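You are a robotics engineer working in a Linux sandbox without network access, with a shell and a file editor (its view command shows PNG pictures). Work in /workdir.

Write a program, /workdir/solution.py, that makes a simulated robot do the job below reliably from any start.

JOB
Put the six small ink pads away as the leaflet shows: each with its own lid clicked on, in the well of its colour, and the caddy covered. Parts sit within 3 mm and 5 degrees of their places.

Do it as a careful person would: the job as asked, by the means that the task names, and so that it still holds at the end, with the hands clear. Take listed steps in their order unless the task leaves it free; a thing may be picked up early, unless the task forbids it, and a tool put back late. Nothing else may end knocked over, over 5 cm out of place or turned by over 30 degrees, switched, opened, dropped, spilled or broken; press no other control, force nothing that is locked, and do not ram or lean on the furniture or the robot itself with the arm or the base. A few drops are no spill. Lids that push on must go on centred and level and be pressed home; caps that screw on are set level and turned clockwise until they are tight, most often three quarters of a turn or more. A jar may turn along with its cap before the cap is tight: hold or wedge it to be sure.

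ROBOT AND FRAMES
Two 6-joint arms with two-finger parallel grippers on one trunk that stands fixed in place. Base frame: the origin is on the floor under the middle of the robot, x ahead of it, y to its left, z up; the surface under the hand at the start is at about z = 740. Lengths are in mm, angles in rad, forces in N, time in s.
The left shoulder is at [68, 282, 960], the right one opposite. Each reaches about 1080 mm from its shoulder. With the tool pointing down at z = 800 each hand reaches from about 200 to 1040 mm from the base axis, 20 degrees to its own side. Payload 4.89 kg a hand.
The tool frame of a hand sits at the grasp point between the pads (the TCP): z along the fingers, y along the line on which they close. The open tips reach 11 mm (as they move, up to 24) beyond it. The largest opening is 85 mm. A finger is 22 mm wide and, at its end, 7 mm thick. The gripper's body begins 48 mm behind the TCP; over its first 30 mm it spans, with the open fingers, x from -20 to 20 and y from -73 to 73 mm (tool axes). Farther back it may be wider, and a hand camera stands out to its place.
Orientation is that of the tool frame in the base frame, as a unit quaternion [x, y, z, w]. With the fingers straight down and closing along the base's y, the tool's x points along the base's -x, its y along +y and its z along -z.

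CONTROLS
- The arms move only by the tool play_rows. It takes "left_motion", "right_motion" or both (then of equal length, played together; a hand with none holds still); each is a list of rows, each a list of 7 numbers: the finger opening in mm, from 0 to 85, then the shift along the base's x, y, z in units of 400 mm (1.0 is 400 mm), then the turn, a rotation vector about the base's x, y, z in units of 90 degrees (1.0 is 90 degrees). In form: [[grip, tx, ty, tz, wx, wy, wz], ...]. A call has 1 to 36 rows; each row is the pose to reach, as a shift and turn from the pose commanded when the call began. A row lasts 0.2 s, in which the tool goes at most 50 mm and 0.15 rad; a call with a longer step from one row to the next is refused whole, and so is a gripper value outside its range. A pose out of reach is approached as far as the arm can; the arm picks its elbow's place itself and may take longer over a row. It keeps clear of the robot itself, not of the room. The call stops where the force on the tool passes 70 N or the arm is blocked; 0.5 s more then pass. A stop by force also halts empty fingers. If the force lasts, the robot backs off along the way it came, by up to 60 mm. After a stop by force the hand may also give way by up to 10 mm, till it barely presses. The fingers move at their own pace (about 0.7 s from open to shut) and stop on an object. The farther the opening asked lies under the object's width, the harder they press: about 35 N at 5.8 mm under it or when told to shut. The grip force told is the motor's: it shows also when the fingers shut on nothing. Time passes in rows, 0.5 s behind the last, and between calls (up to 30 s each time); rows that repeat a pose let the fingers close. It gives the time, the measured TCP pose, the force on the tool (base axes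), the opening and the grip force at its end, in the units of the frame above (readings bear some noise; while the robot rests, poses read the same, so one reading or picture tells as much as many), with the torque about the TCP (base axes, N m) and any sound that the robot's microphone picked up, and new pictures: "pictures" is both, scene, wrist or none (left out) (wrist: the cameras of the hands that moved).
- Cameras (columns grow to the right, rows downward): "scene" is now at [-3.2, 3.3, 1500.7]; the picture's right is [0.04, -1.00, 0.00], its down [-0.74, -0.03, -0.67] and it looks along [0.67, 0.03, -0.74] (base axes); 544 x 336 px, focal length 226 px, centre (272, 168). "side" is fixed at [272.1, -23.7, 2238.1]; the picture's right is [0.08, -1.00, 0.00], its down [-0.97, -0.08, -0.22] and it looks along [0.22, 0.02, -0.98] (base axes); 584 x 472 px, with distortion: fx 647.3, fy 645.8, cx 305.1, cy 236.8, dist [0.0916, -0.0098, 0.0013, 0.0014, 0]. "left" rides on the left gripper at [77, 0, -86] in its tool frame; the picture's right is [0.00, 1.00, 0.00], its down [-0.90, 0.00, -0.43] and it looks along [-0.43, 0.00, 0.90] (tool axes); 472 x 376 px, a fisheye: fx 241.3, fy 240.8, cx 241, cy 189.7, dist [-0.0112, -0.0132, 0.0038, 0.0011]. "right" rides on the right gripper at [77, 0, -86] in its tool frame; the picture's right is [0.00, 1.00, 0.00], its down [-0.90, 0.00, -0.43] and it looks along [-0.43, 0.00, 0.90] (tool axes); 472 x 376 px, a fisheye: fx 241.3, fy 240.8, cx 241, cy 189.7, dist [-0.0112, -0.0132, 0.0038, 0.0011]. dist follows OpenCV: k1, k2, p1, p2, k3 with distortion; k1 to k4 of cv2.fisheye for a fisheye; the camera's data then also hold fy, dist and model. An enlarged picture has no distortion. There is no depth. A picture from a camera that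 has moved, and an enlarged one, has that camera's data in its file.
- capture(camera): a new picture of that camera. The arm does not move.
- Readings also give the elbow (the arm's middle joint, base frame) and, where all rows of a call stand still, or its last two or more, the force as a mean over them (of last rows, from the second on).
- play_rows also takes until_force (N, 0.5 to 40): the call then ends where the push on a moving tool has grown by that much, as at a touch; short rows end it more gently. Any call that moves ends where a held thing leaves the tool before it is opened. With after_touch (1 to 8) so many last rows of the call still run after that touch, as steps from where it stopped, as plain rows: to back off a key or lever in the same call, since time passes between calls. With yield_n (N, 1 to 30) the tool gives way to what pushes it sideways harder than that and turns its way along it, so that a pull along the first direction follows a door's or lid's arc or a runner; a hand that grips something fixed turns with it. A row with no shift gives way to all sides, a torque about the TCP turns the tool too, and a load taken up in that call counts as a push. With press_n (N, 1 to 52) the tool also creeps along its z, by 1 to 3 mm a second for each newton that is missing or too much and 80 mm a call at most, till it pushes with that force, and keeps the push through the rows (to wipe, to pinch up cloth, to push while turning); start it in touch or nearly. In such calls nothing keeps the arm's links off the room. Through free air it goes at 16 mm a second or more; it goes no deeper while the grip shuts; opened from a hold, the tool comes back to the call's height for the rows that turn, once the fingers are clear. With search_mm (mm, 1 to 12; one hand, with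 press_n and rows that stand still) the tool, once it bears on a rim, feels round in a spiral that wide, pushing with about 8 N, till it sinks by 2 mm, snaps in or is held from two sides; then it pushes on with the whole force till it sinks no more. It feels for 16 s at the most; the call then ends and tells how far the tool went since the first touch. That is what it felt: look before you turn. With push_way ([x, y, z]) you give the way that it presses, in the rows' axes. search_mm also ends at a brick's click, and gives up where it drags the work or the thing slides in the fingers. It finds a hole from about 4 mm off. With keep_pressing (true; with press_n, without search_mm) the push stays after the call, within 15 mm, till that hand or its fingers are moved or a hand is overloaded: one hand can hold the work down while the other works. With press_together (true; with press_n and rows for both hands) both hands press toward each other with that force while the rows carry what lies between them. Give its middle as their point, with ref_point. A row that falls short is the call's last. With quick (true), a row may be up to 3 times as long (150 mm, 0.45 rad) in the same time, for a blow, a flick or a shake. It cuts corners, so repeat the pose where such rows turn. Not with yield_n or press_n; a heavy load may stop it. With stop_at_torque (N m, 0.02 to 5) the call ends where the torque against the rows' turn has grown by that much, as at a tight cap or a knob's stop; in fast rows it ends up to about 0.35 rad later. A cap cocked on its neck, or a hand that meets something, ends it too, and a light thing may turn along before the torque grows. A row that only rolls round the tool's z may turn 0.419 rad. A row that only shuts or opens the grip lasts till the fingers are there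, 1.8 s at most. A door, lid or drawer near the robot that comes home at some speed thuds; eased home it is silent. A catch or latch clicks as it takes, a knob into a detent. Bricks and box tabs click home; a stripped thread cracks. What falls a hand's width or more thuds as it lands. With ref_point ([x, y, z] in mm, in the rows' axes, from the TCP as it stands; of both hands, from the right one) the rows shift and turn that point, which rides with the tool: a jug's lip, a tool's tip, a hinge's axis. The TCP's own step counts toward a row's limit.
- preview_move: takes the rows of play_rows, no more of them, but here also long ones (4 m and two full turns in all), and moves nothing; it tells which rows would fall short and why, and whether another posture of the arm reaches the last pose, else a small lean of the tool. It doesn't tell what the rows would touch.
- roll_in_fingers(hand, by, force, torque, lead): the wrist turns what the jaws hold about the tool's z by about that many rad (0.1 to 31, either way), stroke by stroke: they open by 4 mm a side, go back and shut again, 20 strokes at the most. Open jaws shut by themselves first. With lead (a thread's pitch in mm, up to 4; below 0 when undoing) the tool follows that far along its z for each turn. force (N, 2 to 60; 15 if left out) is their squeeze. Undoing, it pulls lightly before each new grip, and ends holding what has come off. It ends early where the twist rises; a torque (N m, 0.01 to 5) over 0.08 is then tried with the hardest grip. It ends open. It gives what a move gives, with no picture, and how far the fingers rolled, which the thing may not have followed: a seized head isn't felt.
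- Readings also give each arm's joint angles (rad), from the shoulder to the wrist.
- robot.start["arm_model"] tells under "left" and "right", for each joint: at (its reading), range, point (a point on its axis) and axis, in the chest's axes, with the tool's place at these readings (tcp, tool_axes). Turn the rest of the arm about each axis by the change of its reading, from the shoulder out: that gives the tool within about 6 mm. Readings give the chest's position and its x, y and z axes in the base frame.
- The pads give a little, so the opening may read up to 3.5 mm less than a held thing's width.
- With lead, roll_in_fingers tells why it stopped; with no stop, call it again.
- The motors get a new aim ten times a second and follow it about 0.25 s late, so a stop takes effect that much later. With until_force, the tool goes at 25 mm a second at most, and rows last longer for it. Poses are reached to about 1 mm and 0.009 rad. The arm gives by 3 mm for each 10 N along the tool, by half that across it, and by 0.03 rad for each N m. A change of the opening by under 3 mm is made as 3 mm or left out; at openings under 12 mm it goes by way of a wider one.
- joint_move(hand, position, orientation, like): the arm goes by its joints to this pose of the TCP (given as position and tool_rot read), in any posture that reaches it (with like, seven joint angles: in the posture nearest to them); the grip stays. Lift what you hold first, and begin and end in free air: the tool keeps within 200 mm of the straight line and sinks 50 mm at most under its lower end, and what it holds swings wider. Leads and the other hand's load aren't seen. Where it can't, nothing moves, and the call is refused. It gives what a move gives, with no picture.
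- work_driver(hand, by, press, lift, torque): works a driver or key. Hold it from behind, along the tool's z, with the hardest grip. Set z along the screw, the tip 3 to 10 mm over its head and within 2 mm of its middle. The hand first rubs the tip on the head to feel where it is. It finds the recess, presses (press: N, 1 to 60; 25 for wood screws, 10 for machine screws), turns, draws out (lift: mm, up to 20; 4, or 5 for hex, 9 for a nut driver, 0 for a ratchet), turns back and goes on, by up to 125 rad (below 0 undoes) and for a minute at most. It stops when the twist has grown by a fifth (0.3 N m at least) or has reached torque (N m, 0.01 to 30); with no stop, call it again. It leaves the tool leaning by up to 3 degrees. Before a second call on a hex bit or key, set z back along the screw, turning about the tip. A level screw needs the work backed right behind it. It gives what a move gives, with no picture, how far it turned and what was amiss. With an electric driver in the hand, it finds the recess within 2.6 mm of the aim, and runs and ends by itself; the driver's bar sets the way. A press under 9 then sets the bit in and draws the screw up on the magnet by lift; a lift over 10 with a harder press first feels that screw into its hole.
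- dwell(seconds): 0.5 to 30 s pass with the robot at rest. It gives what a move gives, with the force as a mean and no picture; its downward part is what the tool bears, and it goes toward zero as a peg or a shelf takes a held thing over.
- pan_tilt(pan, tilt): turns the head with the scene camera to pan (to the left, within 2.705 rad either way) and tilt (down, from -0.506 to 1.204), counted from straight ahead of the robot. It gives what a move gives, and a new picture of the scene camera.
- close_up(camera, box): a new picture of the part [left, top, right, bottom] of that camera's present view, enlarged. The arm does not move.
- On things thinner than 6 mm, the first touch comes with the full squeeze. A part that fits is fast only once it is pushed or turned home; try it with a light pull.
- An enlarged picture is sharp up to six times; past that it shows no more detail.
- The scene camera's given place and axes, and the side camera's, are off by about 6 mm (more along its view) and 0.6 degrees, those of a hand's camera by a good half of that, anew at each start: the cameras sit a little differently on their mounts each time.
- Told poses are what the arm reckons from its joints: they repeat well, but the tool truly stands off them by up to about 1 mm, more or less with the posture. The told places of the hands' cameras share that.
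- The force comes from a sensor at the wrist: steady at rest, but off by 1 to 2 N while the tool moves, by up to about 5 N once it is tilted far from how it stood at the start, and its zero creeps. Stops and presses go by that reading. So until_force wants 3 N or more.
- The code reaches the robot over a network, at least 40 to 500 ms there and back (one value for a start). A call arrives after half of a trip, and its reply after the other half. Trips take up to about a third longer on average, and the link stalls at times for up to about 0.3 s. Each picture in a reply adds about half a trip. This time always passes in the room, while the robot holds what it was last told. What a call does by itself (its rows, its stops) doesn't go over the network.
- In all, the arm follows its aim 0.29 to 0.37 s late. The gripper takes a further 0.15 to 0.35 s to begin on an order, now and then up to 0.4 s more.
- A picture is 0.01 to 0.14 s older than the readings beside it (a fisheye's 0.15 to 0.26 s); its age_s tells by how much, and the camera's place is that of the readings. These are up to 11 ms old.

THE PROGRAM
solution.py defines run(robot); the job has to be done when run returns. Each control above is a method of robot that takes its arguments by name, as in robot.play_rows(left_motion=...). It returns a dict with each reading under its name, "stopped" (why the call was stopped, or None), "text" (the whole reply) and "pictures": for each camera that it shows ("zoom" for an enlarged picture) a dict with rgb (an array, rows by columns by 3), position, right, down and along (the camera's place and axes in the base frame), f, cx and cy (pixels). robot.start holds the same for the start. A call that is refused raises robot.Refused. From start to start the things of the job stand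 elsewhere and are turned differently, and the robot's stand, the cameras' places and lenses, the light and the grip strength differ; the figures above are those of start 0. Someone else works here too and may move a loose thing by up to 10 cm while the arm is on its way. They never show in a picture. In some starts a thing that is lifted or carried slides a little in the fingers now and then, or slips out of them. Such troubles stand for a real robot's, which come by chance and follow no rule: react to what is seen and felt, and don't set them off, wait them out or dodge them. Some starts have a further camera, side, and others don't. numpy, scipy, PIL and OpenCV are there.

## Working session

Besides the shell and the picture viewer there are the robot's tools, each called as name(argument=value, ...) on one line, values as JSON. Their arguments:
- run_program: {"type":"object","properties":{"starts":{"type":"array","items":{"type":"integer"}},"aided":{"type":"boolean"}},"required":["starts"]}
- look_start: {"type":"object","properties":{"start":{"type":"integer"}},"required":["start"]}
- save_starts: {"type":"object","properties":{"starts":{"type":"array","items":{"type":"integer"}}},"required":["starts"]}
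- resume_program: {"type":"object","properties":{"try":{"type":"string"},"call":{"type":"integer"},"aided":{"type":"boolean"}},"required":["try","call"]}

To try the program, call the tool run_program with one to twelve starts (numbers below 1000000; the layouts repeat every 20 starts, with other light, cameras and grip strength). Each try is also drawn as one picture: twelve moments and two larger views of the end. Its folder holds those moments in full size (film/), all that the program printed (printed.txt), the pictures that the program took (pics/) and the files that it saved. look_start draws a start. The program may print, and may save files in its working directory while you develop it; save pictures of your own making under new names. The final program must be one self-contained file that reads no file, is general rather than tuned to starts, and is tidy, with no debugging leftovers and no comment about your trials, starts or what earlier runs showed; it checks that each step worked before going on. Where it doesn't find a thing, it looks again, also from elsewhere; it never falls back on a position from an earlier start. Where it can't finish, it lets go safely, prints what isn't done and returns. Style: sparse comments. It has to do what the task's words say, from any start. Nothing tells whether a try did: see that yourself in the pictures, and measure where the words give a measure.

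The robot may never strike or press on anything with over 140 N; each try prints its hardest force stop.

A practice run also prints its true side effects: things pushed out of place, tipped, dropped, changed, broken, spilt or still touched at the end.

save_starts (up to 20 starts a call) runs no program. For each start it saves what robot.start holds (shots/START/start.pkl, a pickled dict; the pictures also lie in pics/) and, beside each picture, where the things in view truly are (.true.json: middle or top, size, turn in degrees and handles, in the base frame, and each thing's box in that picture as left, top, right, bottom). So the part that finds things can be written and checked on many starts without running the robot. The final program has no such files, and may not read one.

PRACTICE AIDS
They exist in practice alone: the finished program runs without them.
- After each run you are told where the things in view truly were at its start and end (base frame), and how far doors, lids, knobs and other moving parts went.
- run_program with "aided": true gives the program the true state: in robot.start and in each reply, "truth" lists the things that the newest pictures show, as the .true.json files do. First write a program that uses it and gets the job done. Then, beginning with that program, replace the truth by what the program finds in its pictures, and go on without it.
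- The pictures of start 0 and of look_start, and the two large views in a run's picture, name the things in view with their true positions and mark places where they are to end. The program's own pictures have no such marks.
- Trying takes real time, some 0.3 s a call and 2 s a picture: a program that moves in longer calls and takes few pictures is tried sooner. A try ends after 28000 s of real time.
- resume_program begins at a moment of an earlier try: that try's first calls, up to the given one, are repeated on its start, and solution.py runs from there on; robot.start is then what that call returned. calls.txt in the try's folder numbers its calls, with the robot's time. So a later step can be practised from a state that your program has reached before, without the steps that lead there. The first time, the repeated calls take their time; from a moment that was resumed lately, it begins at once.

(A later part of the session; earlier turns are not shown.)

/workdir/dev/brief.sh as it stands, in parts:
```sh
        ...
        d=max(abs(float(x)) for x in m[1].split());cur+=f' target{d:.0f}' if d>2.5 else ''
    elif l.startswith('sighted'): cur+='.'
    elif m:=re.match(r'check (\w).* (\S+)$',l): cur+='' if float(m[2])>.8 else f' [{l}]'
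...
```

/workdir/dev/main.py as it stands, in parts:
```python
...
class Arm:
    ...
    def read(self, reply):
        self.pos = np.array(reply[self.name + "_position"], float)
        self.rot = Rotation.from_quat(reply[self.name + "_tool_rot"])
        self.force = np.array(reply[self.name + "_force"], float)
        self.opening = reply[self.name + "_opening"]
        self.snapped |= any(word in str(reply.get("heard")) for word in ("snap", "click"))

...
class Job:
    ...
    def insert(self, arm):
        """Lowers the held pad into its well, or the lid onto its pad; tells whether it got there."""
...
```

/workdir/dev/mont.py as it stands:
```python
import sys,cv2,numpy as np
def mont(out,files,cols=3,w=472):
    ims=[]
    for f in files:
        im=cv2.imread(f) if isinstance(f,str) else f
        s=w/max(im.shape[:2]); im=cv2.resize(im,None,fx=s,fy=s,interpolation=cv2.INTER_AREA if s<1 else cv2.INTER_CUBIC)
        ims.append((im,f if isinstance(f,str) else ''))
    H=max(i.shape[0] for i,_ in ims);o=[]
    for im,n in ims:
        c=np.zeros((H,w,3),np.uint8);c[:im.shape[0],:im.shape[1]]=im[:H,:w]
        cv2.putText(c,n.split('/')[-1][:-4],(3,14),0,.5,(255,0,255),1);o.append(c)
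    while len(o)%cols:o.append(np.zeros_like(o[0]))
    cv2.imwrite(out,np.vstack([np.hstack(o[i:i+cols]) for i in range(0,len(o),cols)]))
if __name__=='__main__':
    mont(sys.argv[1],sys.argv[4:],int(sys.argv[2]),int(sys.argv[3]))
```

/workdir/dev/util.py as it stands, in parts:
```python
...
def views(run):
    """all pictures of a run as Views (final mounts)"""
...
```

run_program(starts=[33,34,35,36,37,39], aided=true)

```text
start 33: the program ran to its end; ended at 580 s after 332 calls; force stops 0; side effects: none; picture: runs/020_start33/film.png
truly, at the start (base frame, mm): ink caddy middle [820.0, -50.0, 768.0], turned -90.0 degrees; small ink pad middle [790.0, 366.0, 759.0], turned 137.0 degrees; small ink pad middle [736.0, 107.0, 759.0], turned 65.0 degrees; small ink pad middle [834.0, 235.0, 759.0], turned -142.0 degrees; small ink pad middle [819.0, 135.0, 759.0], turned 26.0 degrees; small ink pad middle [718.0, 370.0, 759.0], turned 67.0 degrees; small ink pad middle [698.0, -41.0, 759.0], turned -125.0 degrees; caddy cover middle [830.0, -325.0, 764.0], turned -90.0 degrees; small ink lid middle [689.0, -425.0, 754.0], turned -27.0 degrees; small ink lid middle [645.0, 116.0, 754.0], turned -160.0 degrees; small ink lid middle [623.0, -433.0, 754.0], turned 153.0 degrees; small ink lid middle [612.0, -51.0, 754.0], turned 180.0 degrees; small ink lid middle [598.0, -174.0, 754.0], turned -62.0 degrees; small ink lid middle [531.0, -318.0, 746.0], turned 127.0 degrees; brown project board middle [760.0, -50.0, 744.0], turned -90.0 degrees
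truly, at the end (base frame, mm): ink caddy middle [820.0, -45.0, 768.0], turned -90.0 degrees; small ink pad middle [852.0, 18.0, 765.0], turned 137.0 degrees; small ink pad middle [852.0, -45.0, 765.0], turned 106.0 degrees; small ink pad middle [853.0, -109.0, 765.0], turned 178.0 degrees; small ink pad middle [786.0, 18.0, 765.0], turned 26.0 degrees; small ink pad middle [787.0, -45.0, 765.0], turned 67.0 degrees; small ink pad middle [787.0, -109.0, 765.0], turned -124.0 degrees; caddy cover middle [820.0, -45.0, 799.0], turned -90.0 degrees; small ink lid middle [852.0, 18.0, 775.0], turned -27.0 degrees; small ink lid middle [852.0, -45.0, 775.0], turned -156.0 degrees; small ink lid middle [853.0, -109.0, 775.0], turned 154.0 degrees; small ink lid middle [786.0, 18.0, 775.0], turned 180.0 degrees; small ink lid middle [787.0, -45.0, 775.0], turned -61.0 degrees; small ink lid middle [787.0, -109.0, 775.0], turned 128.0 degrees; folded teal t-shirt middle [695.0, -632.0, 771.0], turned -89.0 degrees; folded teal t-shirt middle [698.0, -628.0, 750.0], turned -91.0 degrees
All pads are put away and the caddy is covered.

start 34: the program ran to its end; ended at 440 s after 327 calls; force stops 0; side effects: none; picture: runs/020_start34/film.png
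truly, at the start (base frame, mm): ink caddy middle [810.0, -49.0, 768.0], turned -89.0 degrees; small ink pad middle [787.0, 333.0, 759.0], turned 98.0 degrees; small ink pad middle [742.0, 105.0, 759.0], turned -72.0 degrees; small ink pad middle [897.0, 208.0, 759.0], turned -106.0 degrees; small ink pad middle [811.0, 168.0, 759.0], turned -72.0 degrees; small ink pad middle [710.0, 212.0, 759.0], turned -84.0 degrees; small ink pad middle [487.0, 190.0, 751.0], turned 108.0 degrees; caddy cover middle [771.0, -318.0, 764.0], turned -170.0 degrees; small ink lid middle [577.0, -260.0, 752.0], turned -80.0 degrees; small ink lid middle [541.0, 122.0, 746.0], turned 3.0 degrees; small ink lid middle [611.0, -133.0, 754.0], turned 0.0 degrees; small ink lid middle [623.0, 214.0, 754.0], turned 108.0 degrees; small ink lid middle [597.0, -372.0, 754.0], turned 163.0 degrees; small ink lid middle [536.0, -28.0, 746.0], turned -132.0 degrees; brown project board middle [750.0, -50.0, 744.0], turned -89.0 degrees
truly, at the end (base frame, mm): ink caddy middle [810.0, -45.0, 768.0], turned -89.0 degrees; small ink pad middle [841.0, 19.0, 765.0], turned 98.0 degrees; small ink pad middle [842.0, -44.0, 765.0], turned -22.0 degrees; small ink pad middle [843.0, -108.0, 765.0], turned -106.0 degrees; small ink pad middle [775.0, 19.0, 765.0], turned -70.0 degrees; small ink pad middle [778.0, -45.0, 765.0], turned -84.0 degrees; small ink pad middle [778.0, -110.0, 765.0], turned 108.0 degrees; caddy cover middle [811.0, -44.0, 799.0], turned -89.0 degrees; small ink lid middle [841.0, 19.0, 775.0], turned -80.0 degrees; small ink lid middle [842.0, -44.0, 775.0], turned 2.0 degrees; small ink lid middle [843.0, -108.0, 775.0], turned 0.0 degrees; small ink lid middle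 [775.0, 19.0, 775.0], turned 105.0 degrees; small ink lid middle [778.0, -45.0, 775.0], turned 163.0 degrees; small ink lid middle [778.0, -110.0, 775.0], turned -131.0 degrees; folded teal t-shirt middle [695.0, -632.0, 771.0], turned -89.0 degrees; folded teal t-shirt middle [698.0, -628.0, 750.0], turned -91.0 degrees
All pads are put away and the caddy is covered.

start 35: the program ran to its end; ended at 539 s after 336 calls; force stops 0; side effects: none; picture: runs/020_start35/film.png
truly, at the start (base frame, mm): ink caddy middle [873.0, 54.0, 768.0], turned -91.0 degrees; small ink pad middle [846.0, 375.0, 759.0], turned 109.0 degrees; small ink pad middle [803.0, 274.0, 759.0], turned -90.0 degrees; small ink pad middle [798.0, 473.0, 759.0], turned 162.0 degrees; small ink pad middle [893.0, 223.0, 759.0], turned 106.0 degrees; small ink pad middle [862.0, 479.0, 759.0], turned -75.0 degrees; small ink pad middle [736.0, 289.0, 759.0], turned 85.0 degrees; caddy cover middle [880.0, -221.0, 764.0], turned -91.0 degrees; small ink lid middle [660.0, -217.0, 754.0], turned -91.0 degrees; small ink lid middle [732.0, 369.0, 754.0], turned 174.0 degrees; small ink lid middle [754.0, -101.0, 754.0], turned 123.0 degrees; small ink lid middle [635.0, 36.0, 752.0], turned 50.0 degrees; small ink lid middle [648.0, -297.0, 754.0], turned -103.0 degrees; small ink lid middle [634.0, -91.0, 752.0], turned -2.0 degrees; brown project board middle [813.0, 54.0, 744.0], turned -91.0 degrees
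truly, at the end (base frame, mm): ink caddy middle [873.0, 58.0, 768.0], turned -91.0 degrees; small ink pad middle [907.0, 121.0, 765.0], turned 108.0 degrees; small ink pad middle [906.0, 57.0, 765.0], turned -83.0 degrees; small ink pad middle [904.0, -6.0, 765.0], turned 162.0 degrees; small ink pad middle [840.0, 124.0, 765.0], turned 126.0 degrees; small ink pad middle [840.0, 60.0, 765.0], turned -78.0 degrees; small ink pad middle [839.0, -5.0, 765.0], turned 86.0 degrees; caddy cover middle [873.0, 59.0, 799.0], turned -91.0 degrees; small ink lid middle [907.0, 121.0, 775.0], turned -92.0 degrees; small ink lid middle [906.0, 57.0, 775.0], turned 175.0 degrees; small ink lid middle [904.0, -6.0, 775.0], turned 123.0 degrees; small ink lid middle [840.0, 124.0, 775.0], turned 49.0 degrees; small ink lid middle [840.0, 60.0, 775.0], turned -103.0 degrees; small ink lid middle [839.0, -5.0, 775.0], turned -1.0 degrees; folded teal t-shirt middle [745.0, -532.0, 771.0], turned -89.0 degrees; folded teal t-shirt middle [748.0, -528.0, 750.0], turned -91.0 degrees
the orange pad slipped out of the fingers
All pads are put away and the caddy is covered.

start 36: the program ran to its end; ended at 700 s after 436 calls; force stops 0; side effects: none; picture: runs/020_start36/film.png
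truly, at the start (base frame, mm): ink caddy middle [770.0, 100.0, 768.0], turned -90.0 degrees; small ink pad middle [725.0, 411.0, 759.0], turned -37.0 degrees; small ink pad middle [714.0, 278.0, 759.0], turned -5.0 degrees; small ink pad middle [863.0, 387.0, 759.0], turned 155.0 degrees; small ink pad middle [787.0, 286.0, 759.0], turned 118.0 degrees; small ink pad middle [864.0, 473.0, 759.0], turned -151.0 degrees; small ink pad middle [556.0, 174.0, 759.0], turned 12.0 degrees; caddy cover middle [780.0, -175.0, 764.0], turned -90.0 degrees; small ink lid middle [623.0, -250.0, 754.0], turned 155.0 degrees; small ink lid middle [526.0, 375.0, 751.0], turned -53.0 degrees; small ink lid middle [594.0, -163.0, 754.0], turned 35.0 degrees; small ink lid middle [639.0, 233.0, 754.0], turned 99.0 degrees; small ink lid middle [448.0, -49.0, 746.0], turned 22.0 degrees; small ink lid middle [540.0, -292.0, 754.0], turned 82.0 degrees; brown project board middle [710.0, 100.0, 744.0], turned -90.0 degrees
truly, at the end (base frame, mm): ink caddy middle [768.0, 93.0, 768.0], turned -92.0 degrees; small ink pad middle [803.0, 155.0, 765.0], turned -38.0 degrees; small ink pad middle [801.0, 91.0, 765.0], turned -10.0 degrees; small ink pad middle [799.0, 28.0, 765.0], turned 154.0 degrees; small ink pad middle [738.0, 158.0, 765.0], turned 117.0 degrees; small ink pad middle [735.0, 94.0, 765.0], turned -152.0 degrees; small ink pad middle [733.0, 29.0, 765.0], turned 10.0 degrees; caddy cover middle [769.0, 93.0, 799.0], turned -92.0 degrees; small ink lid middle [803.0, 155.0, 775.0], turned 153.0 degrees; small ink lid middle [801.0, 91.0, 775.0], turned -54.0 degrees; small ink lid middle [799.0, 28.0, 775.0], turned 32.0 degrees; small ink lid middle [738.0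, 158.0, 775.0], turned 99.0 degrees; small ink lid middle [735.0, 94.0, 775.0], turned 20.0 degrees; small ink lid middle [733.0, 29.0, 775.0], turned 79.0 degrees; folded teal t-shirt middle [645.0, -482.0, 771.0], turned -89.0 degrees; folded teal t-shirt middle [648.0, -478.0, 750.0], turned -91.0 degrees
the orange pad slipped out of the fingers
the cover slipped out of the fingers
the cover slipped out of the fingers
All pads are put away and the caddy is covered.

start 37: the program ran to its end; ended at 632 s after 410 calls; force stops 0; side effects: none; picture: runs/020_start37/film.png
truly, at the start (base frame, mm): ink caddy middle [820.0, -100.0, 768.0], turned -90.0 degrees; small ink pad middle [728.0, 326.0, 759.0], turned 74.0 degrees; small ink pad middle [775.0, 93.0, 759.0], turned -114.0 degrees; small ink pad middle [814.0, 307.0, 759.0], turned 29.0 degrees; small ink pad middle [795.0, -251.0, 759.0], turned 91.0 degrees; small ink pad middle [937.0, 318.0, 757.0], turned -90.0 degrees; small ink pad middle [615.0, 71.0, 759.0], turned 1.0 degrees; caddy cover middle [822.0, -410.0, 764.0], turned 93.0 degrees; small ink lid middle [521.0, -64.0, 746.0], turned 82.0 degrees; small ink lid middle [584.0, 140.0, 752.0], turned 50.0 degrees; small ink lid middle [603.0, -237.0, 754.0], turned 122.0 degrees; small ink lid middle [703.0, 100.0, 754.0], turned 54.0 degrees; small ink lid middle [596.0, -352.0, 754.0], turned 53.0 degrees; small ink lid middle [587.0, -128.0, 753.0], turned -175.0 degrees; brown project board middle [760.0, -100.0, 744.0], turned -90.0 degrees; ink caddy leaflet middle [1026.0, -100.0, 873.0], turned -90.0 degrees
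truly, at the end (base frame, mm): ink caddy middle [820.0, -100.0, 768.0], turned -90.0 degrees; small ink pad middle [821.0, -74.0, 772.0], turned -121.0 degrees; small ink pad middle [853.0, -101.0, 765.0], turned -112.0 degrees; small ink pad middle [852.0, -163.0, 765.0], turned 29.0 degrees; small ink pad middle [786.0, -36.0, 765.0], turned 32.0 degrees; small ink pad middle [786.0, -100.0, 765.0], turned -83.0 degrees; small ink pad middle [787.0, -163.0, 765.0], turned 0.0 degrees; caddy cover middle [822.0, -410.0, 764.0], turned 93.0 degrees; small ink lid middle [521.0, -64.0, 746.0], turned 82.0 degrees; small ink lid middle [853.0, -101.0, 775.0], turned 49.0 degrees; small ink lid middle [852.0, -163.0, 775.0], turned 124.0 degrees; small ink lid middle [786.0, -36.0, 775.0], turned 52.0 degrees; small ink lid middle [786.0, -100.0, 775.0], turned 53.0 degrees; small ink lid middle [787.0, -163.0, 775.0], turned -179.0 degrees; folded teal t-shirt middle [695.0, -682.0, 771.0], turned -89.0 degrees; folded teal t-shirt middle [698.0, -678.0, 750.0], turned -91.0 degrees
the red pad slipped out of the fingers
red pad: it isn't to be seen
red pad: it isn't to be seen
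Not done: red pad, red lid, cover

start 39: the program ran to its end; ended at 497 s after 298 calls; force stops 0; side effects: none; picture: runs/020_start39/film.png
truly, at the start (base frame, mm): ink caddy middle [820.0, -50.0, 768.0], turned -90.0 degrees; small ink pad middle [793.0, 248.0, 759.0], turned -93.0 degrees; small ink pad middle [804.0, 102.0, 759.0], turned -12.0 degrees; small ink pad middle [884.0, 257.0, 759.0], turned -146.0 degrees; small ink pad middle [870.0, 130.0, 759.0], turned -90.0 degrees; small ink pad middle [728.0, 194.0, 759.0], turned 44.0 degrees; small ink pad middle [612.0, 319.0, 759.0], turned 139.0 degrees; caddy cover middle [830.0, -325.0, 764.0], turned -90.0 degrees; small ink lid middle [517.0, -163.0, 746.0], turned 20.0 degrees; small ink lid middle [566.0, 211.0, 746.0], turned 9.0 degrees; small ink lid middle [686.0, -295.0, 754.0], turned -55.0 degrees; small ink lid middle [639.0, 84.0, 754.0], turned -112.0 degrees; small ink lid middle [701.0, -442.0, 754.0], turned 8.0 degrees; small ink lid middle [590.0, -192.0, 754.0], turned 82.0 degrees; brown project board middle [760.0, -50.0, 744.0], turned -90.0 degrees
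truly, at the end (base frame, mm): ink caddy middle [820.0, -46.0, 768.0], turned -90.0 degrees; small ink pad middle [852.0, 18.0, 765.0], turned -94.0 degrees; small ink pad middle [852.0, -47.0, 765.0], turned 45.0 degrees; small ink pad middle [852.0, -110.0, 765.0], turned 179.0 degrees; small ink pad middle [787.0, 18.0, 765.0], turned -88.0 degrees; small ink pad middle [786.0, -46.0, 765.0], turned 44.0 degrees; small ink pad middle [786.0, -111.0, 765.0], turned 135.0 degrees; caddy cover middle [820.0, -45.0, 799.0], turned -90.0 degrees; small ink lid middle [852.0, 18.0, 775.0], turned 22.0 degrees; small ink lid middle [852.0, -47.0, 775.0], turned 9.0 degrees; small ink lid middle [852.0, -110.0, 775.0], turned -55.0 degrees; small ink lid middle [787.0, 18.0, 775.0], turned -110.0 degrees; small ink lid middle [786.0, -46.0, 775.0], turned 8.0 degrees; small ink lid middle [786.0, -111.0, 775.0], turned 82.0 degrees; folded teal t-shirt middle [695.0, -632.0, 771.0], turned -89.0 degrees; folded teal t-shirt middle [698.0, -628.0, 750.0], turned -91.0 degrees
All pads are put away and the caddy is covered.
```

```bash
cd /workdir && python - <<'P'
s=open('dev/brief.sh').read()
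s=s.replace("""    elif l.startswith('sighted')""","""    elif m:=re.match(r'caddy .* share (\\S+)',l): cur+=' K'+('' if float(m[1])>.85 else m[1])
    elif m:=re.match(r'saw cover .* tilt (\\S+) .* share (\\S+) likeness (\\S+)',l): cur+=' s'+('' if float(m[1])<1 and min(float(m[2]),float(m[3]))>.8 else f'({m[1]},{m[2]},{m[3]})')
    elif m:=re.match(r'(in hand|fixed) \\[(.*?)\\] rot .* share (\\S+)',l):
        d=max(abs(float(x)) for x in m[2].split());cur+=f' {m[1]}{d:.0f}/{m[3]}' if (d>2 and m[1]=='fixed') or float(m[3])<.7 else ''
    elif l.startswith(('drawn','flat','dipped True')): pass
    elif m:=re.match(r'touch \\[(.*?)\\] (\\w)\\w+ force',l): cur+=f' T{float(m[1].split()[2]):.1f}'+('' if m[2]=='T' else '!')
    elif l.startswith('sighted')""")
open('dev/brief.sh','w').write(s)
P
bash dev/brief.sh runs/020*
```

```text
== runs/020_start33
ready: K lz753.6/0.90 rz753.9/0.89........c.9....mmmmmmmmmmmmm | pP: s T0.2l s | bP: s T0.7l s | gP: s T0.2l s | yP: s T0.5l-40 s | oP: s T0.5l s | rP: s T0.4l s | pL: s T1.2r P23F s P22T s | bL: s T1.3r P22F s P22T s | gL: s T1.4r P17T s | yL: s shut30.4 | yL: [#62 no yellow lid]. s T1.1r P25F s P26T s | oL: s T1.5r P26T s | rL: s T1.3r P17T s | C: K s T-0.1 s [cover off [-0.3 -0.9 -0.3] tilt 0.0]
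All pads are put away and the caddy is covered.
== runs/020_start34
ready: K lz754.4/0.91 rz754.6/0.90..........c1.0.mmmmmmmmmmmm | pP: s T-0.2l s | bP: s T-0.4l s | gP: s T-0.2l s | yP:............ s T-0.4l s | oP: s T0.1l s | rP: s T-0.1l s | pL: s T1.9l P13T s | bL: s T1.8r P16T s | gL: s T1.6r P21F s P29T s | yL: s T0.8r P19T s | oL: s T1.4r P20T s | rL: s19 T1.6r P19T s | C: K s T0.8 s [cover off [ 0.5 -0.4 -0.5] tilt 0.0]
All pads are put away and the caddy is covered.
== runs/020_start35
ready: K lz753./0.88 rz754.4/0.91.......c.4c.4c.1c1.0.....mmmmmmmmmmmm | pP: s shut30.4 | pP: [#33 no purple pad].. s T0.4l s | bP: s T0.5l s | gP: s T0.5l s | yP: s T-0.5l s | oP: s [dropped near [801. 275. 834.] opening 30.4]. | oP: s T-0.0l s | rP: s T0.0l s | pL: s18 s18 T2.3l P22T s | bL: s T1.7r P22T s | gL: s18 T1.8r P20T s | yL: s T1.2r P12T s | oL: s T1.9l P19F s P24T s | rL: s T1.6l P21F s P25T s | C: K s T0.5 s [cover off [-0.2 -0.2 -0.2] tilt 0.0]
the orange pad slipped out of the fingers
All pads are put away and the caddy is covered.
== runs/020_start36
ready: K lz752.5/0.88 rz754.8/0.89.........c1.0......mmmmmmmmmmmmm | pP: s T0.0l s | bP: s T0.3l s | gP: s T0.2l s | yP: s T-0.2l s | oP: s [dropped near [710. 278. 833.] opening 30.4]. | oP: s T0.0l s | rP: s T-0.1l s | pL: s T1.9r P18T s | bL: s T1.9r P18T s | gL: s T1.8r P25F s P27T s | yL: s T1.5r P22F s P26T s | oL: s14 T1.7l P17T s | rL: s T1.8l P18T s | C: K s T4.3 [dropped near [ 450. 521. 1020.] opening 15.6]c.7 | C: K s(0.3,0.94,0.63) [dropped near [610. 287. 852.] opening 15.2]c.9 | C: K s fixed0/0.66 T2.7 K fixed3/0.93 T-1.3 K T1.4 K [set down cover at [769.2 372.5 746.3]] | C: K s fixed0/0.64 T1.6 K fixed3/0.91 T3.5 K fixed5/0.97 T0.8 s [cover off [ 0.5 -3.8 -1.8] tilt 0.0]
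the orange pad slipped out of the fingers
the cover slipped out of the fingers
the cover slipped out of the fingers
All pads are put away and the caddy is covered.
== runs/020_start37
ready: K lz753.7/0.89 rz754.3/0.89.........c.7....mmmmmmmmmmmmm | pP: s T0.6l s | bP: s22 [set down blue pad at [ 670.5 -100.3 748.1]] | bP: s T-0.1l s | gP: s T0.6r s | yP: s [set down yellow pad at [ 670.8 -100.3 748. ]] | yP: s T0.6r s | oP: s T0.5r s | rP: s [dropped near [851. -35. 841.] opening 33.3]........ | rP:... | pL: s22 T2.0r P27F s P30T s | bL: s T1.6r P19T s | gL: s slid3/1.8 T1.5r P16T s | yL: s T1.2r P22F s P28T s | oL: s19 T1.6r P23T s
the red pad slipped out of the fingers
red pad: it isn't to be seen
red pad: it isn't to be seen
Not done: red pad, red lid, cover
== runs/020_start39
ready: K lz754.5/0.89 rz754.1/0.89............c1.0.....mmmmmmmmmmmmm | pP: [#36 no purple pad]. s T0.0l s | bP: s T0.0l s | gP: s T-0.5l s | yP: s T0.3l-35 s | oP: s slid5/0.3 T0.1l s | rP: s T-0.0l s | pL: s T1.9l P16T s | bL: s T1.2r P20T s | gL: s T1.2r P20F s P24T s | yL: s T1.3r P17T s | oL: s T1.4r P14T s | rL: s T1.3r P19T s | C: K s T-0.2 s [cover off [ 0.7 -0.3 -0.9] tilt 0.0]
All pads are put away and the caddy is covered.
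```

```bash
cd /workdir && cat dev/util.py; sed -n '/^red pad/,/^purple lid/p' runs/020_start37/debug.txt | cut -c1-200 | head -50; sed -n '/^ cover/,$p' runs/020_start36/debug.txt | cut -c1-150
```

```text
import sys,json,glob,pickle,re,os
sys.path.insert(0,'/workdir/dev')
from main import *
from mont import mont
np.set_printoptions(precision=2,suppress=True,linewidth=200)
def loadpic(f):
    f=f.replace('.png','');d=json.load(open(f+'.json'))
    d={k:(np.array(v) if isinstance(v,list) else v) for k,v in d.items()}
    d['rgb']=cv2.imread(f+'.png')[:,:,::-1].copy();return d
def dbgfile(run): return run+'/debug.txt' if os.path.exists(run+'/debug.txt') else run+'/printed.txt'
def mounts(run):
    m={}
    for l in open(dbgfile(run)):
        r=re.search(r'(left|right) mount (\[.*?\])',l)
        if r:m[r[1]]=np.array(eval(r[2]))/[1,1,1,1e3,1e3,1e3]
    return m
def draw(v,things,empty=(),s=2):
    im=cv2.resize(v.rgb[:,:,::-1],None,fx=s,fy=s)
    for t in things:
        if t is None: continue
        for P,m in outline(t,v,empty):
            for u in v.project(t.at(P)): cv2.circle(im,(int((u[0]+.5)*s),int((u[1]+.5)*s)),1,(255,0,255),-1)
        u=v.project(t.top);cv2.putText(im,f'{t.colour[:1]}{t.kind[0]}{t.foot[2]:.0f}',(int(u[0]*s)+12,int(u[1]*s)-12),0,.6,(0,0,0),2)
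    return im
def pics(run): return [f for f in sorted(glob.glob(run+'/pics/*.png')) if not f.split('/')[-1].startswith('000_')]
class Mock:
    def __init__(s,n): s.start=pickle.load(open(f'/workdir/shots/{n}/start.pkl','rb'))

def views(run):
    """all pictures of a run as Views (final mounts)"""
    L=pickle.load(open(run+'/log.pkl','rb'));m=mounts(run);fs=pics(run)
    class V:
        log=L;files=fs
        def pic(s,n): return {**loadpic(fs[n]),'hand':(L[n]['pos'],Rotation.from_quat(L[n]['quat']),L[n]['opening'])}
        def __getitem__(s,n): return View(s.pic(n),m.get(L[n]['arm'],np.zeros(6)))
        def __len__(s): return len(L)
    return V()
red pad
   [47]   saw red pad at [728.1 326.4 747.5] tilt 0.3 hue 358
   shut 40.0
   dropped near [851. -35. 841.] opening 33.3
   [48]   [49]   sighted red pad [848.8 -36.  738.5] tilt 4 from 234
   [50]   [51]   [52]   sighted red pad [849.5 -38.7 738.7] tilt 4 from 236
   [53]   [54]   [55]   [56]   sighted yellow pad [ 851.6 -166.6  750.6] tilt 8 from 341
   [57]   [58]   sighted red pad [849.9 -33.  738.6] tilt 5 from 237
   [59]   [60]   [61]   [62]   [63]   sighted red pad [849.3 -37.7 738.6] tilt 4 from 255
   [64]   [65]   [66]   [67]   [68]   [69]   sighted orange lid [583.9 144.9 744.3] tilt 19 from 384
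   [70]   [71]   [72]   sighted red pad [848.8 -35.7 738.4] tilt 5 from 237
   [73]   [74]   [75]   [76]   [77]   [78]   [79]   [80]   [81]   [82]   [83]   [84]   [85]   [86]   [87]   [88]   [89]   [90]   [91]   [92]   sighted yellow lid [ 603.9 -234.5  746.4] tilt 0 from 468
   [93]   [94]red pad
   [95]   [96]   sighted red pad [849.3 -38.  738.4] tilt 4 from 254
   [97]   [98]   [99]   [100]   [101]   [102]   [103]   sighted red pad [849.  -35.7 739.3] tilt 4 from 238
   [104]   [105]   [106]   [107]   [108]   [109]   [110]   [111]   [112]   [113]   [114]   [115]   [116]   [117]   [118]   [119]   [120]   [121]   [122]   [123]   [124]   [125]   [126]   sighted yello
   [127]   [128]purple lid
   [129]   saw purple lid at [ 590.3 -127.3  747.6] tilt 22.5 hue 273
   shut 39.5
   [130]   in hand [-0.33  0.68  0.82] tilt 0.7 -> [-1.02  0.63  1.3 ]
   target off [0.4  0.21 0.21]
   touch [ 0.49 -0.49  1.99] for [0. 0.] yaw 0 right True
   pressed [-2.3  1.  26.6] sank -3.0 snapped False
   [131]   saw purple lid at [ 787.6 -163.1  769.7] tilt 0.2 hue 266
   pressed [-4.  -1.8 29.9] sank -2.1 snapped True
   [132]   saw purple lid at [ 788.2 -162.8  768.6] tilt 0.2 hue 267
blue lid
   [133]   saw blue lid at [ 597.  -351.7  747.7] tilt 0.1 hue 223
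   shut 39.5
   [134]   in hand [ 0.67 -0.53 -0.24] tilt 0.3 -> [ 0.56 -0.51 -0.14]
   target off [-0.12 -0.68 -0.16]
   touch [ 0.55 -0.33  1.62] for [0. 0.] yaw 0 right True
   pressed [-1.9 -1.5 19.2] sank -1.7 snapped True
   [135]   saw blue lid at [786.9 -99.3 769. ] tilt 0.2 hue 224
green lid
   [136]   saw green lid at [703.7 100.6 747.8] tilt 0.2 hue 124
   shut 40.0
   [137]   in hand [-0.31 -0.09  2.72] tilt 1.8 -> [-0.31 -0.09  2.72]
   target off [-0.64  0.25  0.31]
   touch [-0.09  0.12  1.5 ] for [0. 0.] yaw 0 right True
   pressed [-1.5 -0.7 15.6] sank -1.5 snapped True
   [138]   saw green lid at [787.2 -35.2 768.7] tilt 0.1 hue 125
yellow lid
   [139]   saw yellow lid at [ 603.7 -236.6  747.7] tilt 0.1 hue 43
   shut 39.5
   [140]   in hand [0.42 0.52 0.38] tilt 0.3 -> [0.37 0.46 0.45]
   target off [-0.04  0.6   0.55]
   touch [0.2  0.09 1.19] for [0. 0.] yaw 0 right True
   pressed [-0.7 -0.8 22.3] sank -4.5 snapped False
   [141]   saw yellow lid at [ 852.9 -163.3  770. ] tilt 0.1 hue 46
 cover
   [79]   caddy [767.6  99.7 753.7] 0.5 -> [768.8  99.8 752.6] 0.21 share 1.00
   [80]   check purple [ 0.5  0.  -1.2] 1.00
   check blue [ 0.7  0.6 -1.1] 1.00
   check green [ 1.3  1.3 -1.4] 1.00
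   check yellow [ 1.2  0.6 -1.3] 1.00
   check orange [ 0.6 -0.1 -1.2] 1.00
   check red [ 0.3  0.3 -1.4] 1.00
   [81]   saw cover at [ 779.9 -174.8  745.6] tilt 0.2 yaw 0.12 share 1.00 likeness 1.00
   shut 25.6
   [82]   in hand [ 0.66  3.   -1.85] rot [-1.5  0.2 -0. ] share 0.94
   fixed [-0.13  0.02  0.08] rot [-1.3  0.8  0.1] share 0.77
   dipped True 0.4 force [ 0.5 -0.2 -1.4]
   drawn force [ 3.1 -0.2 -0.5]
   drawn force [ 0.1 -5.2 -0.6]
   flat force [-2.9 -1.1  4.9]
   touch [-0.52  5.19  4.31] True force [-0.2 -1.5 -1. ]
   dropped near [ 450.  521. 1020.] opening 15.6
   [83]   [84]   cover likeness 0.74
 cover
   [85]   caddy [767.2 103.3 753.7] 0.0 -> [768.4 103.5 752.5] -0.18 share 1.00
   [86]   check purple [ 0.4 -0.4 -1.3] 1.00
   check blue [ 0.4  0.1 -1. ] 1.00
   check green [ 1.3  0.8 -1.6] 1.00
   check yellow [ 0.8  0.1 -1.4] 1.00
   check orange [ 0.3 -0.5 -1.3] 1.00
   check red [-0.1 -0.2 -1.3] 1.00
   [87]   saw cover at [447.1 518.6 738. ] tilt 0.3 yaw -1.62 share 0.94 likeness 0.63
   shut 25.6
   dropped near [610. 287. 852.] opening 15.2
   [88]   [89]   cover likeness 0.90
 cover
   [90]   caddy [767.1 102.7 753.7] -0.1 -> [768.4 102.8 752.4] -0.22 share 1.00
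   [91]   check purple [ 0.3  0.2 -1.1] 1.00
   check blue [ 0.5  0.7 -1.2] 1.00
   check green [ 1.2  1.3 -1.7] 1.00
   check yellow [ 0.9  0.7 -1.4] 1.00
   check orange [ 0.1  0.  -1.2] 1.00
   check red [ 0.   0.3 -1.5] 1.00
   [92]   saw cover at [561.3 336.7 746. ] tilt 0.1 yaw -0.47 share 0.98 likeness 0.88
   shut 25.6
   [93]   in hand [ 0.81  1.92 -1.23] rot [-1.2  0.1 -0. ] share 0.99
   fixed [ 0.12  0.01 -0.02] rot [-1.   0.6  0.1] share 0.66
   dipped True -0.8 force [ 0.5 -0.4 -2.3]
   drawn force [ 2.5 -1.3 -0.6]
   drawn force [-0.2 -4.1 -0.8]
   flat force [-2.6 -0.7  5.4]
   touch [0.09 5.8  2.72] True force [ 0.2 -0.2 -1.9]
   [94]   caddy [769.1 105.9 753.7] -0.6 -> [768.3 105.5 754.7] -0.72 share 0.99
   [95]   in hand [ 0.71  0.09 -3.05] rot [-3.  -1.  -3.7] share 0.93
   fixed [ 0.72  0.07 -3.06] rot [-3.  -1.  -3.7] share 0.93
   dipped True 0.0 force [ 0.   0.3 -2.8]
   drawn force [ 3.4  0.7 -1.9]
   drawn force [-1.1  4.9 -1.2]
   flat force [ 0.3  3.3 -1. ]
   touch [ 0.38 -5.98 -1.28] True force [-0.9  3.1 -1. ]
   [96]   caddy [768.8  97.  753.7] -0.7 -> [768.6  97.2 754.6] -0.99 share 0.99
   [97]   in hand [ 0.2  -0.03 -0.09] rot [-1.6 -0.2 -0.2] share 0.96
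   fixed [ 0.11  0.   -0.05] rot [-1.6 -0.2 -0.3] share 0.95
   dipped True 0.2 force [ 0.3  0.4 -1.8]
   drawn force [ 1.3 -1.4 -0.7]
   drawn force [ 0.7 -2.8 -2. ]
   flat force [ 0.2 -2.6 -0.9]
   touch [-0.16  5.29  1.35] True force [-0.2 -0.5 -0.5]
   [98]   caddy [768.7  97.2 753.7] -0.8 -> [768.6  97.4 754.3] -1.00 share 1.00
   set down cover at [769.2 372.5 746.3]
 cover
   [99]   caddy [766.8  97.6 753.7] -0.5 -> [768.3  97.8 752.4] -0.83 share 1.00
   [100]   check purple [ 0.4  0.2 -1.5] 1.00
   check blue [ 0.5  0.8 -1.3] 1.00
   check green [ 1.1  1.4 -1.6] 1.00
   check yellow [ 0.9  0.8 -1.5] 1.00
   check orange [ 0.3  0.1 -1.4] 1.00
   check red [-0.2  0.5 -1.4] 1.00
   [101]   saw cover at [769.5 369.5 745.8] tilt 0.5 yaw -0.81 share 0.99 likeness 0.99
   shut 25.6
   [102]   in hand [ 0.85  2.09 -1.1 ] rot [-1.3  0.2  0.1] share 0.95
   fixed [ 0.18  0.04 -0.02] rot [-1.   0.7  0.2] share 0.64
   dipped True -0.2 force [-0.4 -0.7 -2. ]
   drawn force [ 1.3 -0.5 -1.7]
   drawn force [ 1.  -4.5 -0.7]
   flat force [-3.8 -0.3  4.5]
   touch [-0.3   4.87  1.62] True force [-0.6 -0.5 -0.1]
   [103]   caddy [767.8 100.2 753.7] -1.2 -> [767.6 100.4 754.6] -1.42 share 1.00
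   [104]   in hand [ 0.67 -1.16 -2.63] rot [-2.8 -1.6 -2.2] share 0.91
   fixed [ 0.71 -0.05 -2.63] rot [-3.3 -1.6 -2.3] share 0.91
   dipped True -0.1 force [ 0.  -0.3 -2.4]
   drawn force [ 3.   0.3 -1.6]
   drawn force [-0.7  5.8 -1.2]
   flat force [-1.7  3.   3.9]
   touch [-0.27 -6.29  3.45] True force [0.  0.7 0.1]
   [105]   caddy [767.7  92.  753.7] -1.5 -> [767.5  92.1 754.7] -1.84 share 1.00
   [106]   in hand [-0.74  0.23 -4.68] rot [-2.  -0.2 -0.1] share 0.97
   fixed [-0.74  0.3  -4.69] rot [-2.  -0.2 -0.1] share 0.97
   dipped True -0.5 force [-0.2  0.3 -2.4]
   drawn force [ 0.1 -0.6 -2.8]
   drawn force [ 0.6 -2.4 -2.4]
   flat force [ 0.7 -0.3 -2. ]
   touch [0.51 5.04 0.83] True force [ 0.4 -1.  -1.7]
   [107]   saw cover at [768.5  93.5 780.7] tilt 0.3 yaw -1.73 share 1.00 likeness 1.00
   cover off [ 0.5 -3.8 -1.8] tilt 0.0
```

```bash
cd /workdir && cat dev/mont.py; python - <<'P'
import sys; sys.path.insert(0,'dev')
from util import *
V=views('runs/020_start37')
ims=[cv2.resize(V[n].rgb[:,:,::-1],(630,502)) for n in (48,50,51,54)]
cv2.imwrite('/tmp/a.png',np.vstack([np.hstack(ims[:2]),np.hstack(ims[2:])]))
P
grep -n "" runs/020_start37/calls.txt | sed -n 150,175p
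```

```text
import sys,cv2,numpy as np
def mont(out,files,cols=3,w=472):
    ims=[]
    for f in files:
        im=cv2.imread(f) if isinstance(f,str) else f
        s=w/max(im.shape[:2]); im=cv2.resize(im,None,fx=s,fy=s,interpolation=cv2.INTER_AREA if s<1 else cv2.INTER_CUBIC)
        ims.append((im,f if isinstance(f,str) else ''))
    H=max(i.shape[0] for i,_ in ims);o=[]
    for im,n in ims:
        c=np.zeros((H,w,3),np.uint8);c[:im.shape[0],:im.shape[1]]=im[:H,:w]
        cv2.putText(c,n.split('/')[-1][:-4],(3,14),0,.5,(255,0,255),1);o.append(c)
    while len(o)%cols:o.append(np.zeros_like(o[0]))
    cv2.imwrite(out,np.vstack([np.hstack(o[i:i+cols]) for i in range(0,len(o),cols)]))
if __name__=='__main__':
    mont(sys.argv[1],sys.argv[4:],int(sys.argv[2]),int(sys.argv[3]))
150:150 257.2 s play_rows
151:151 259.2 s play_rows
152:152 260.6 s play_rows
153:153 264.6 s play_rows
154:154 265.1 s play_rows
155:155 266.7 s play_rows
156:156 266.9 s capture
157:157 267.2 s close_up
158:158 267.6 s close_up
159:159 270.7 s play_rows
160:160 270.9 s capture
161:161 271.2 s close_up
162:162 271.6 s close_up
163:163 271.9 s close_up
164:164 272.2 s close_up
165:165 272.5 s close_up
166:166 277.3 s play_rows
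167:167 277.4 s capture
168:168 277.8 s close_up
169:169 278.1 s close_up
170:170 278.5 s close_up
171:171 278.8 s close_up
172:172 283.5 s play_rows
173:173 287.5 s play_rows
174:174 287.7 s capture
175:175 288.0 s close_up
```

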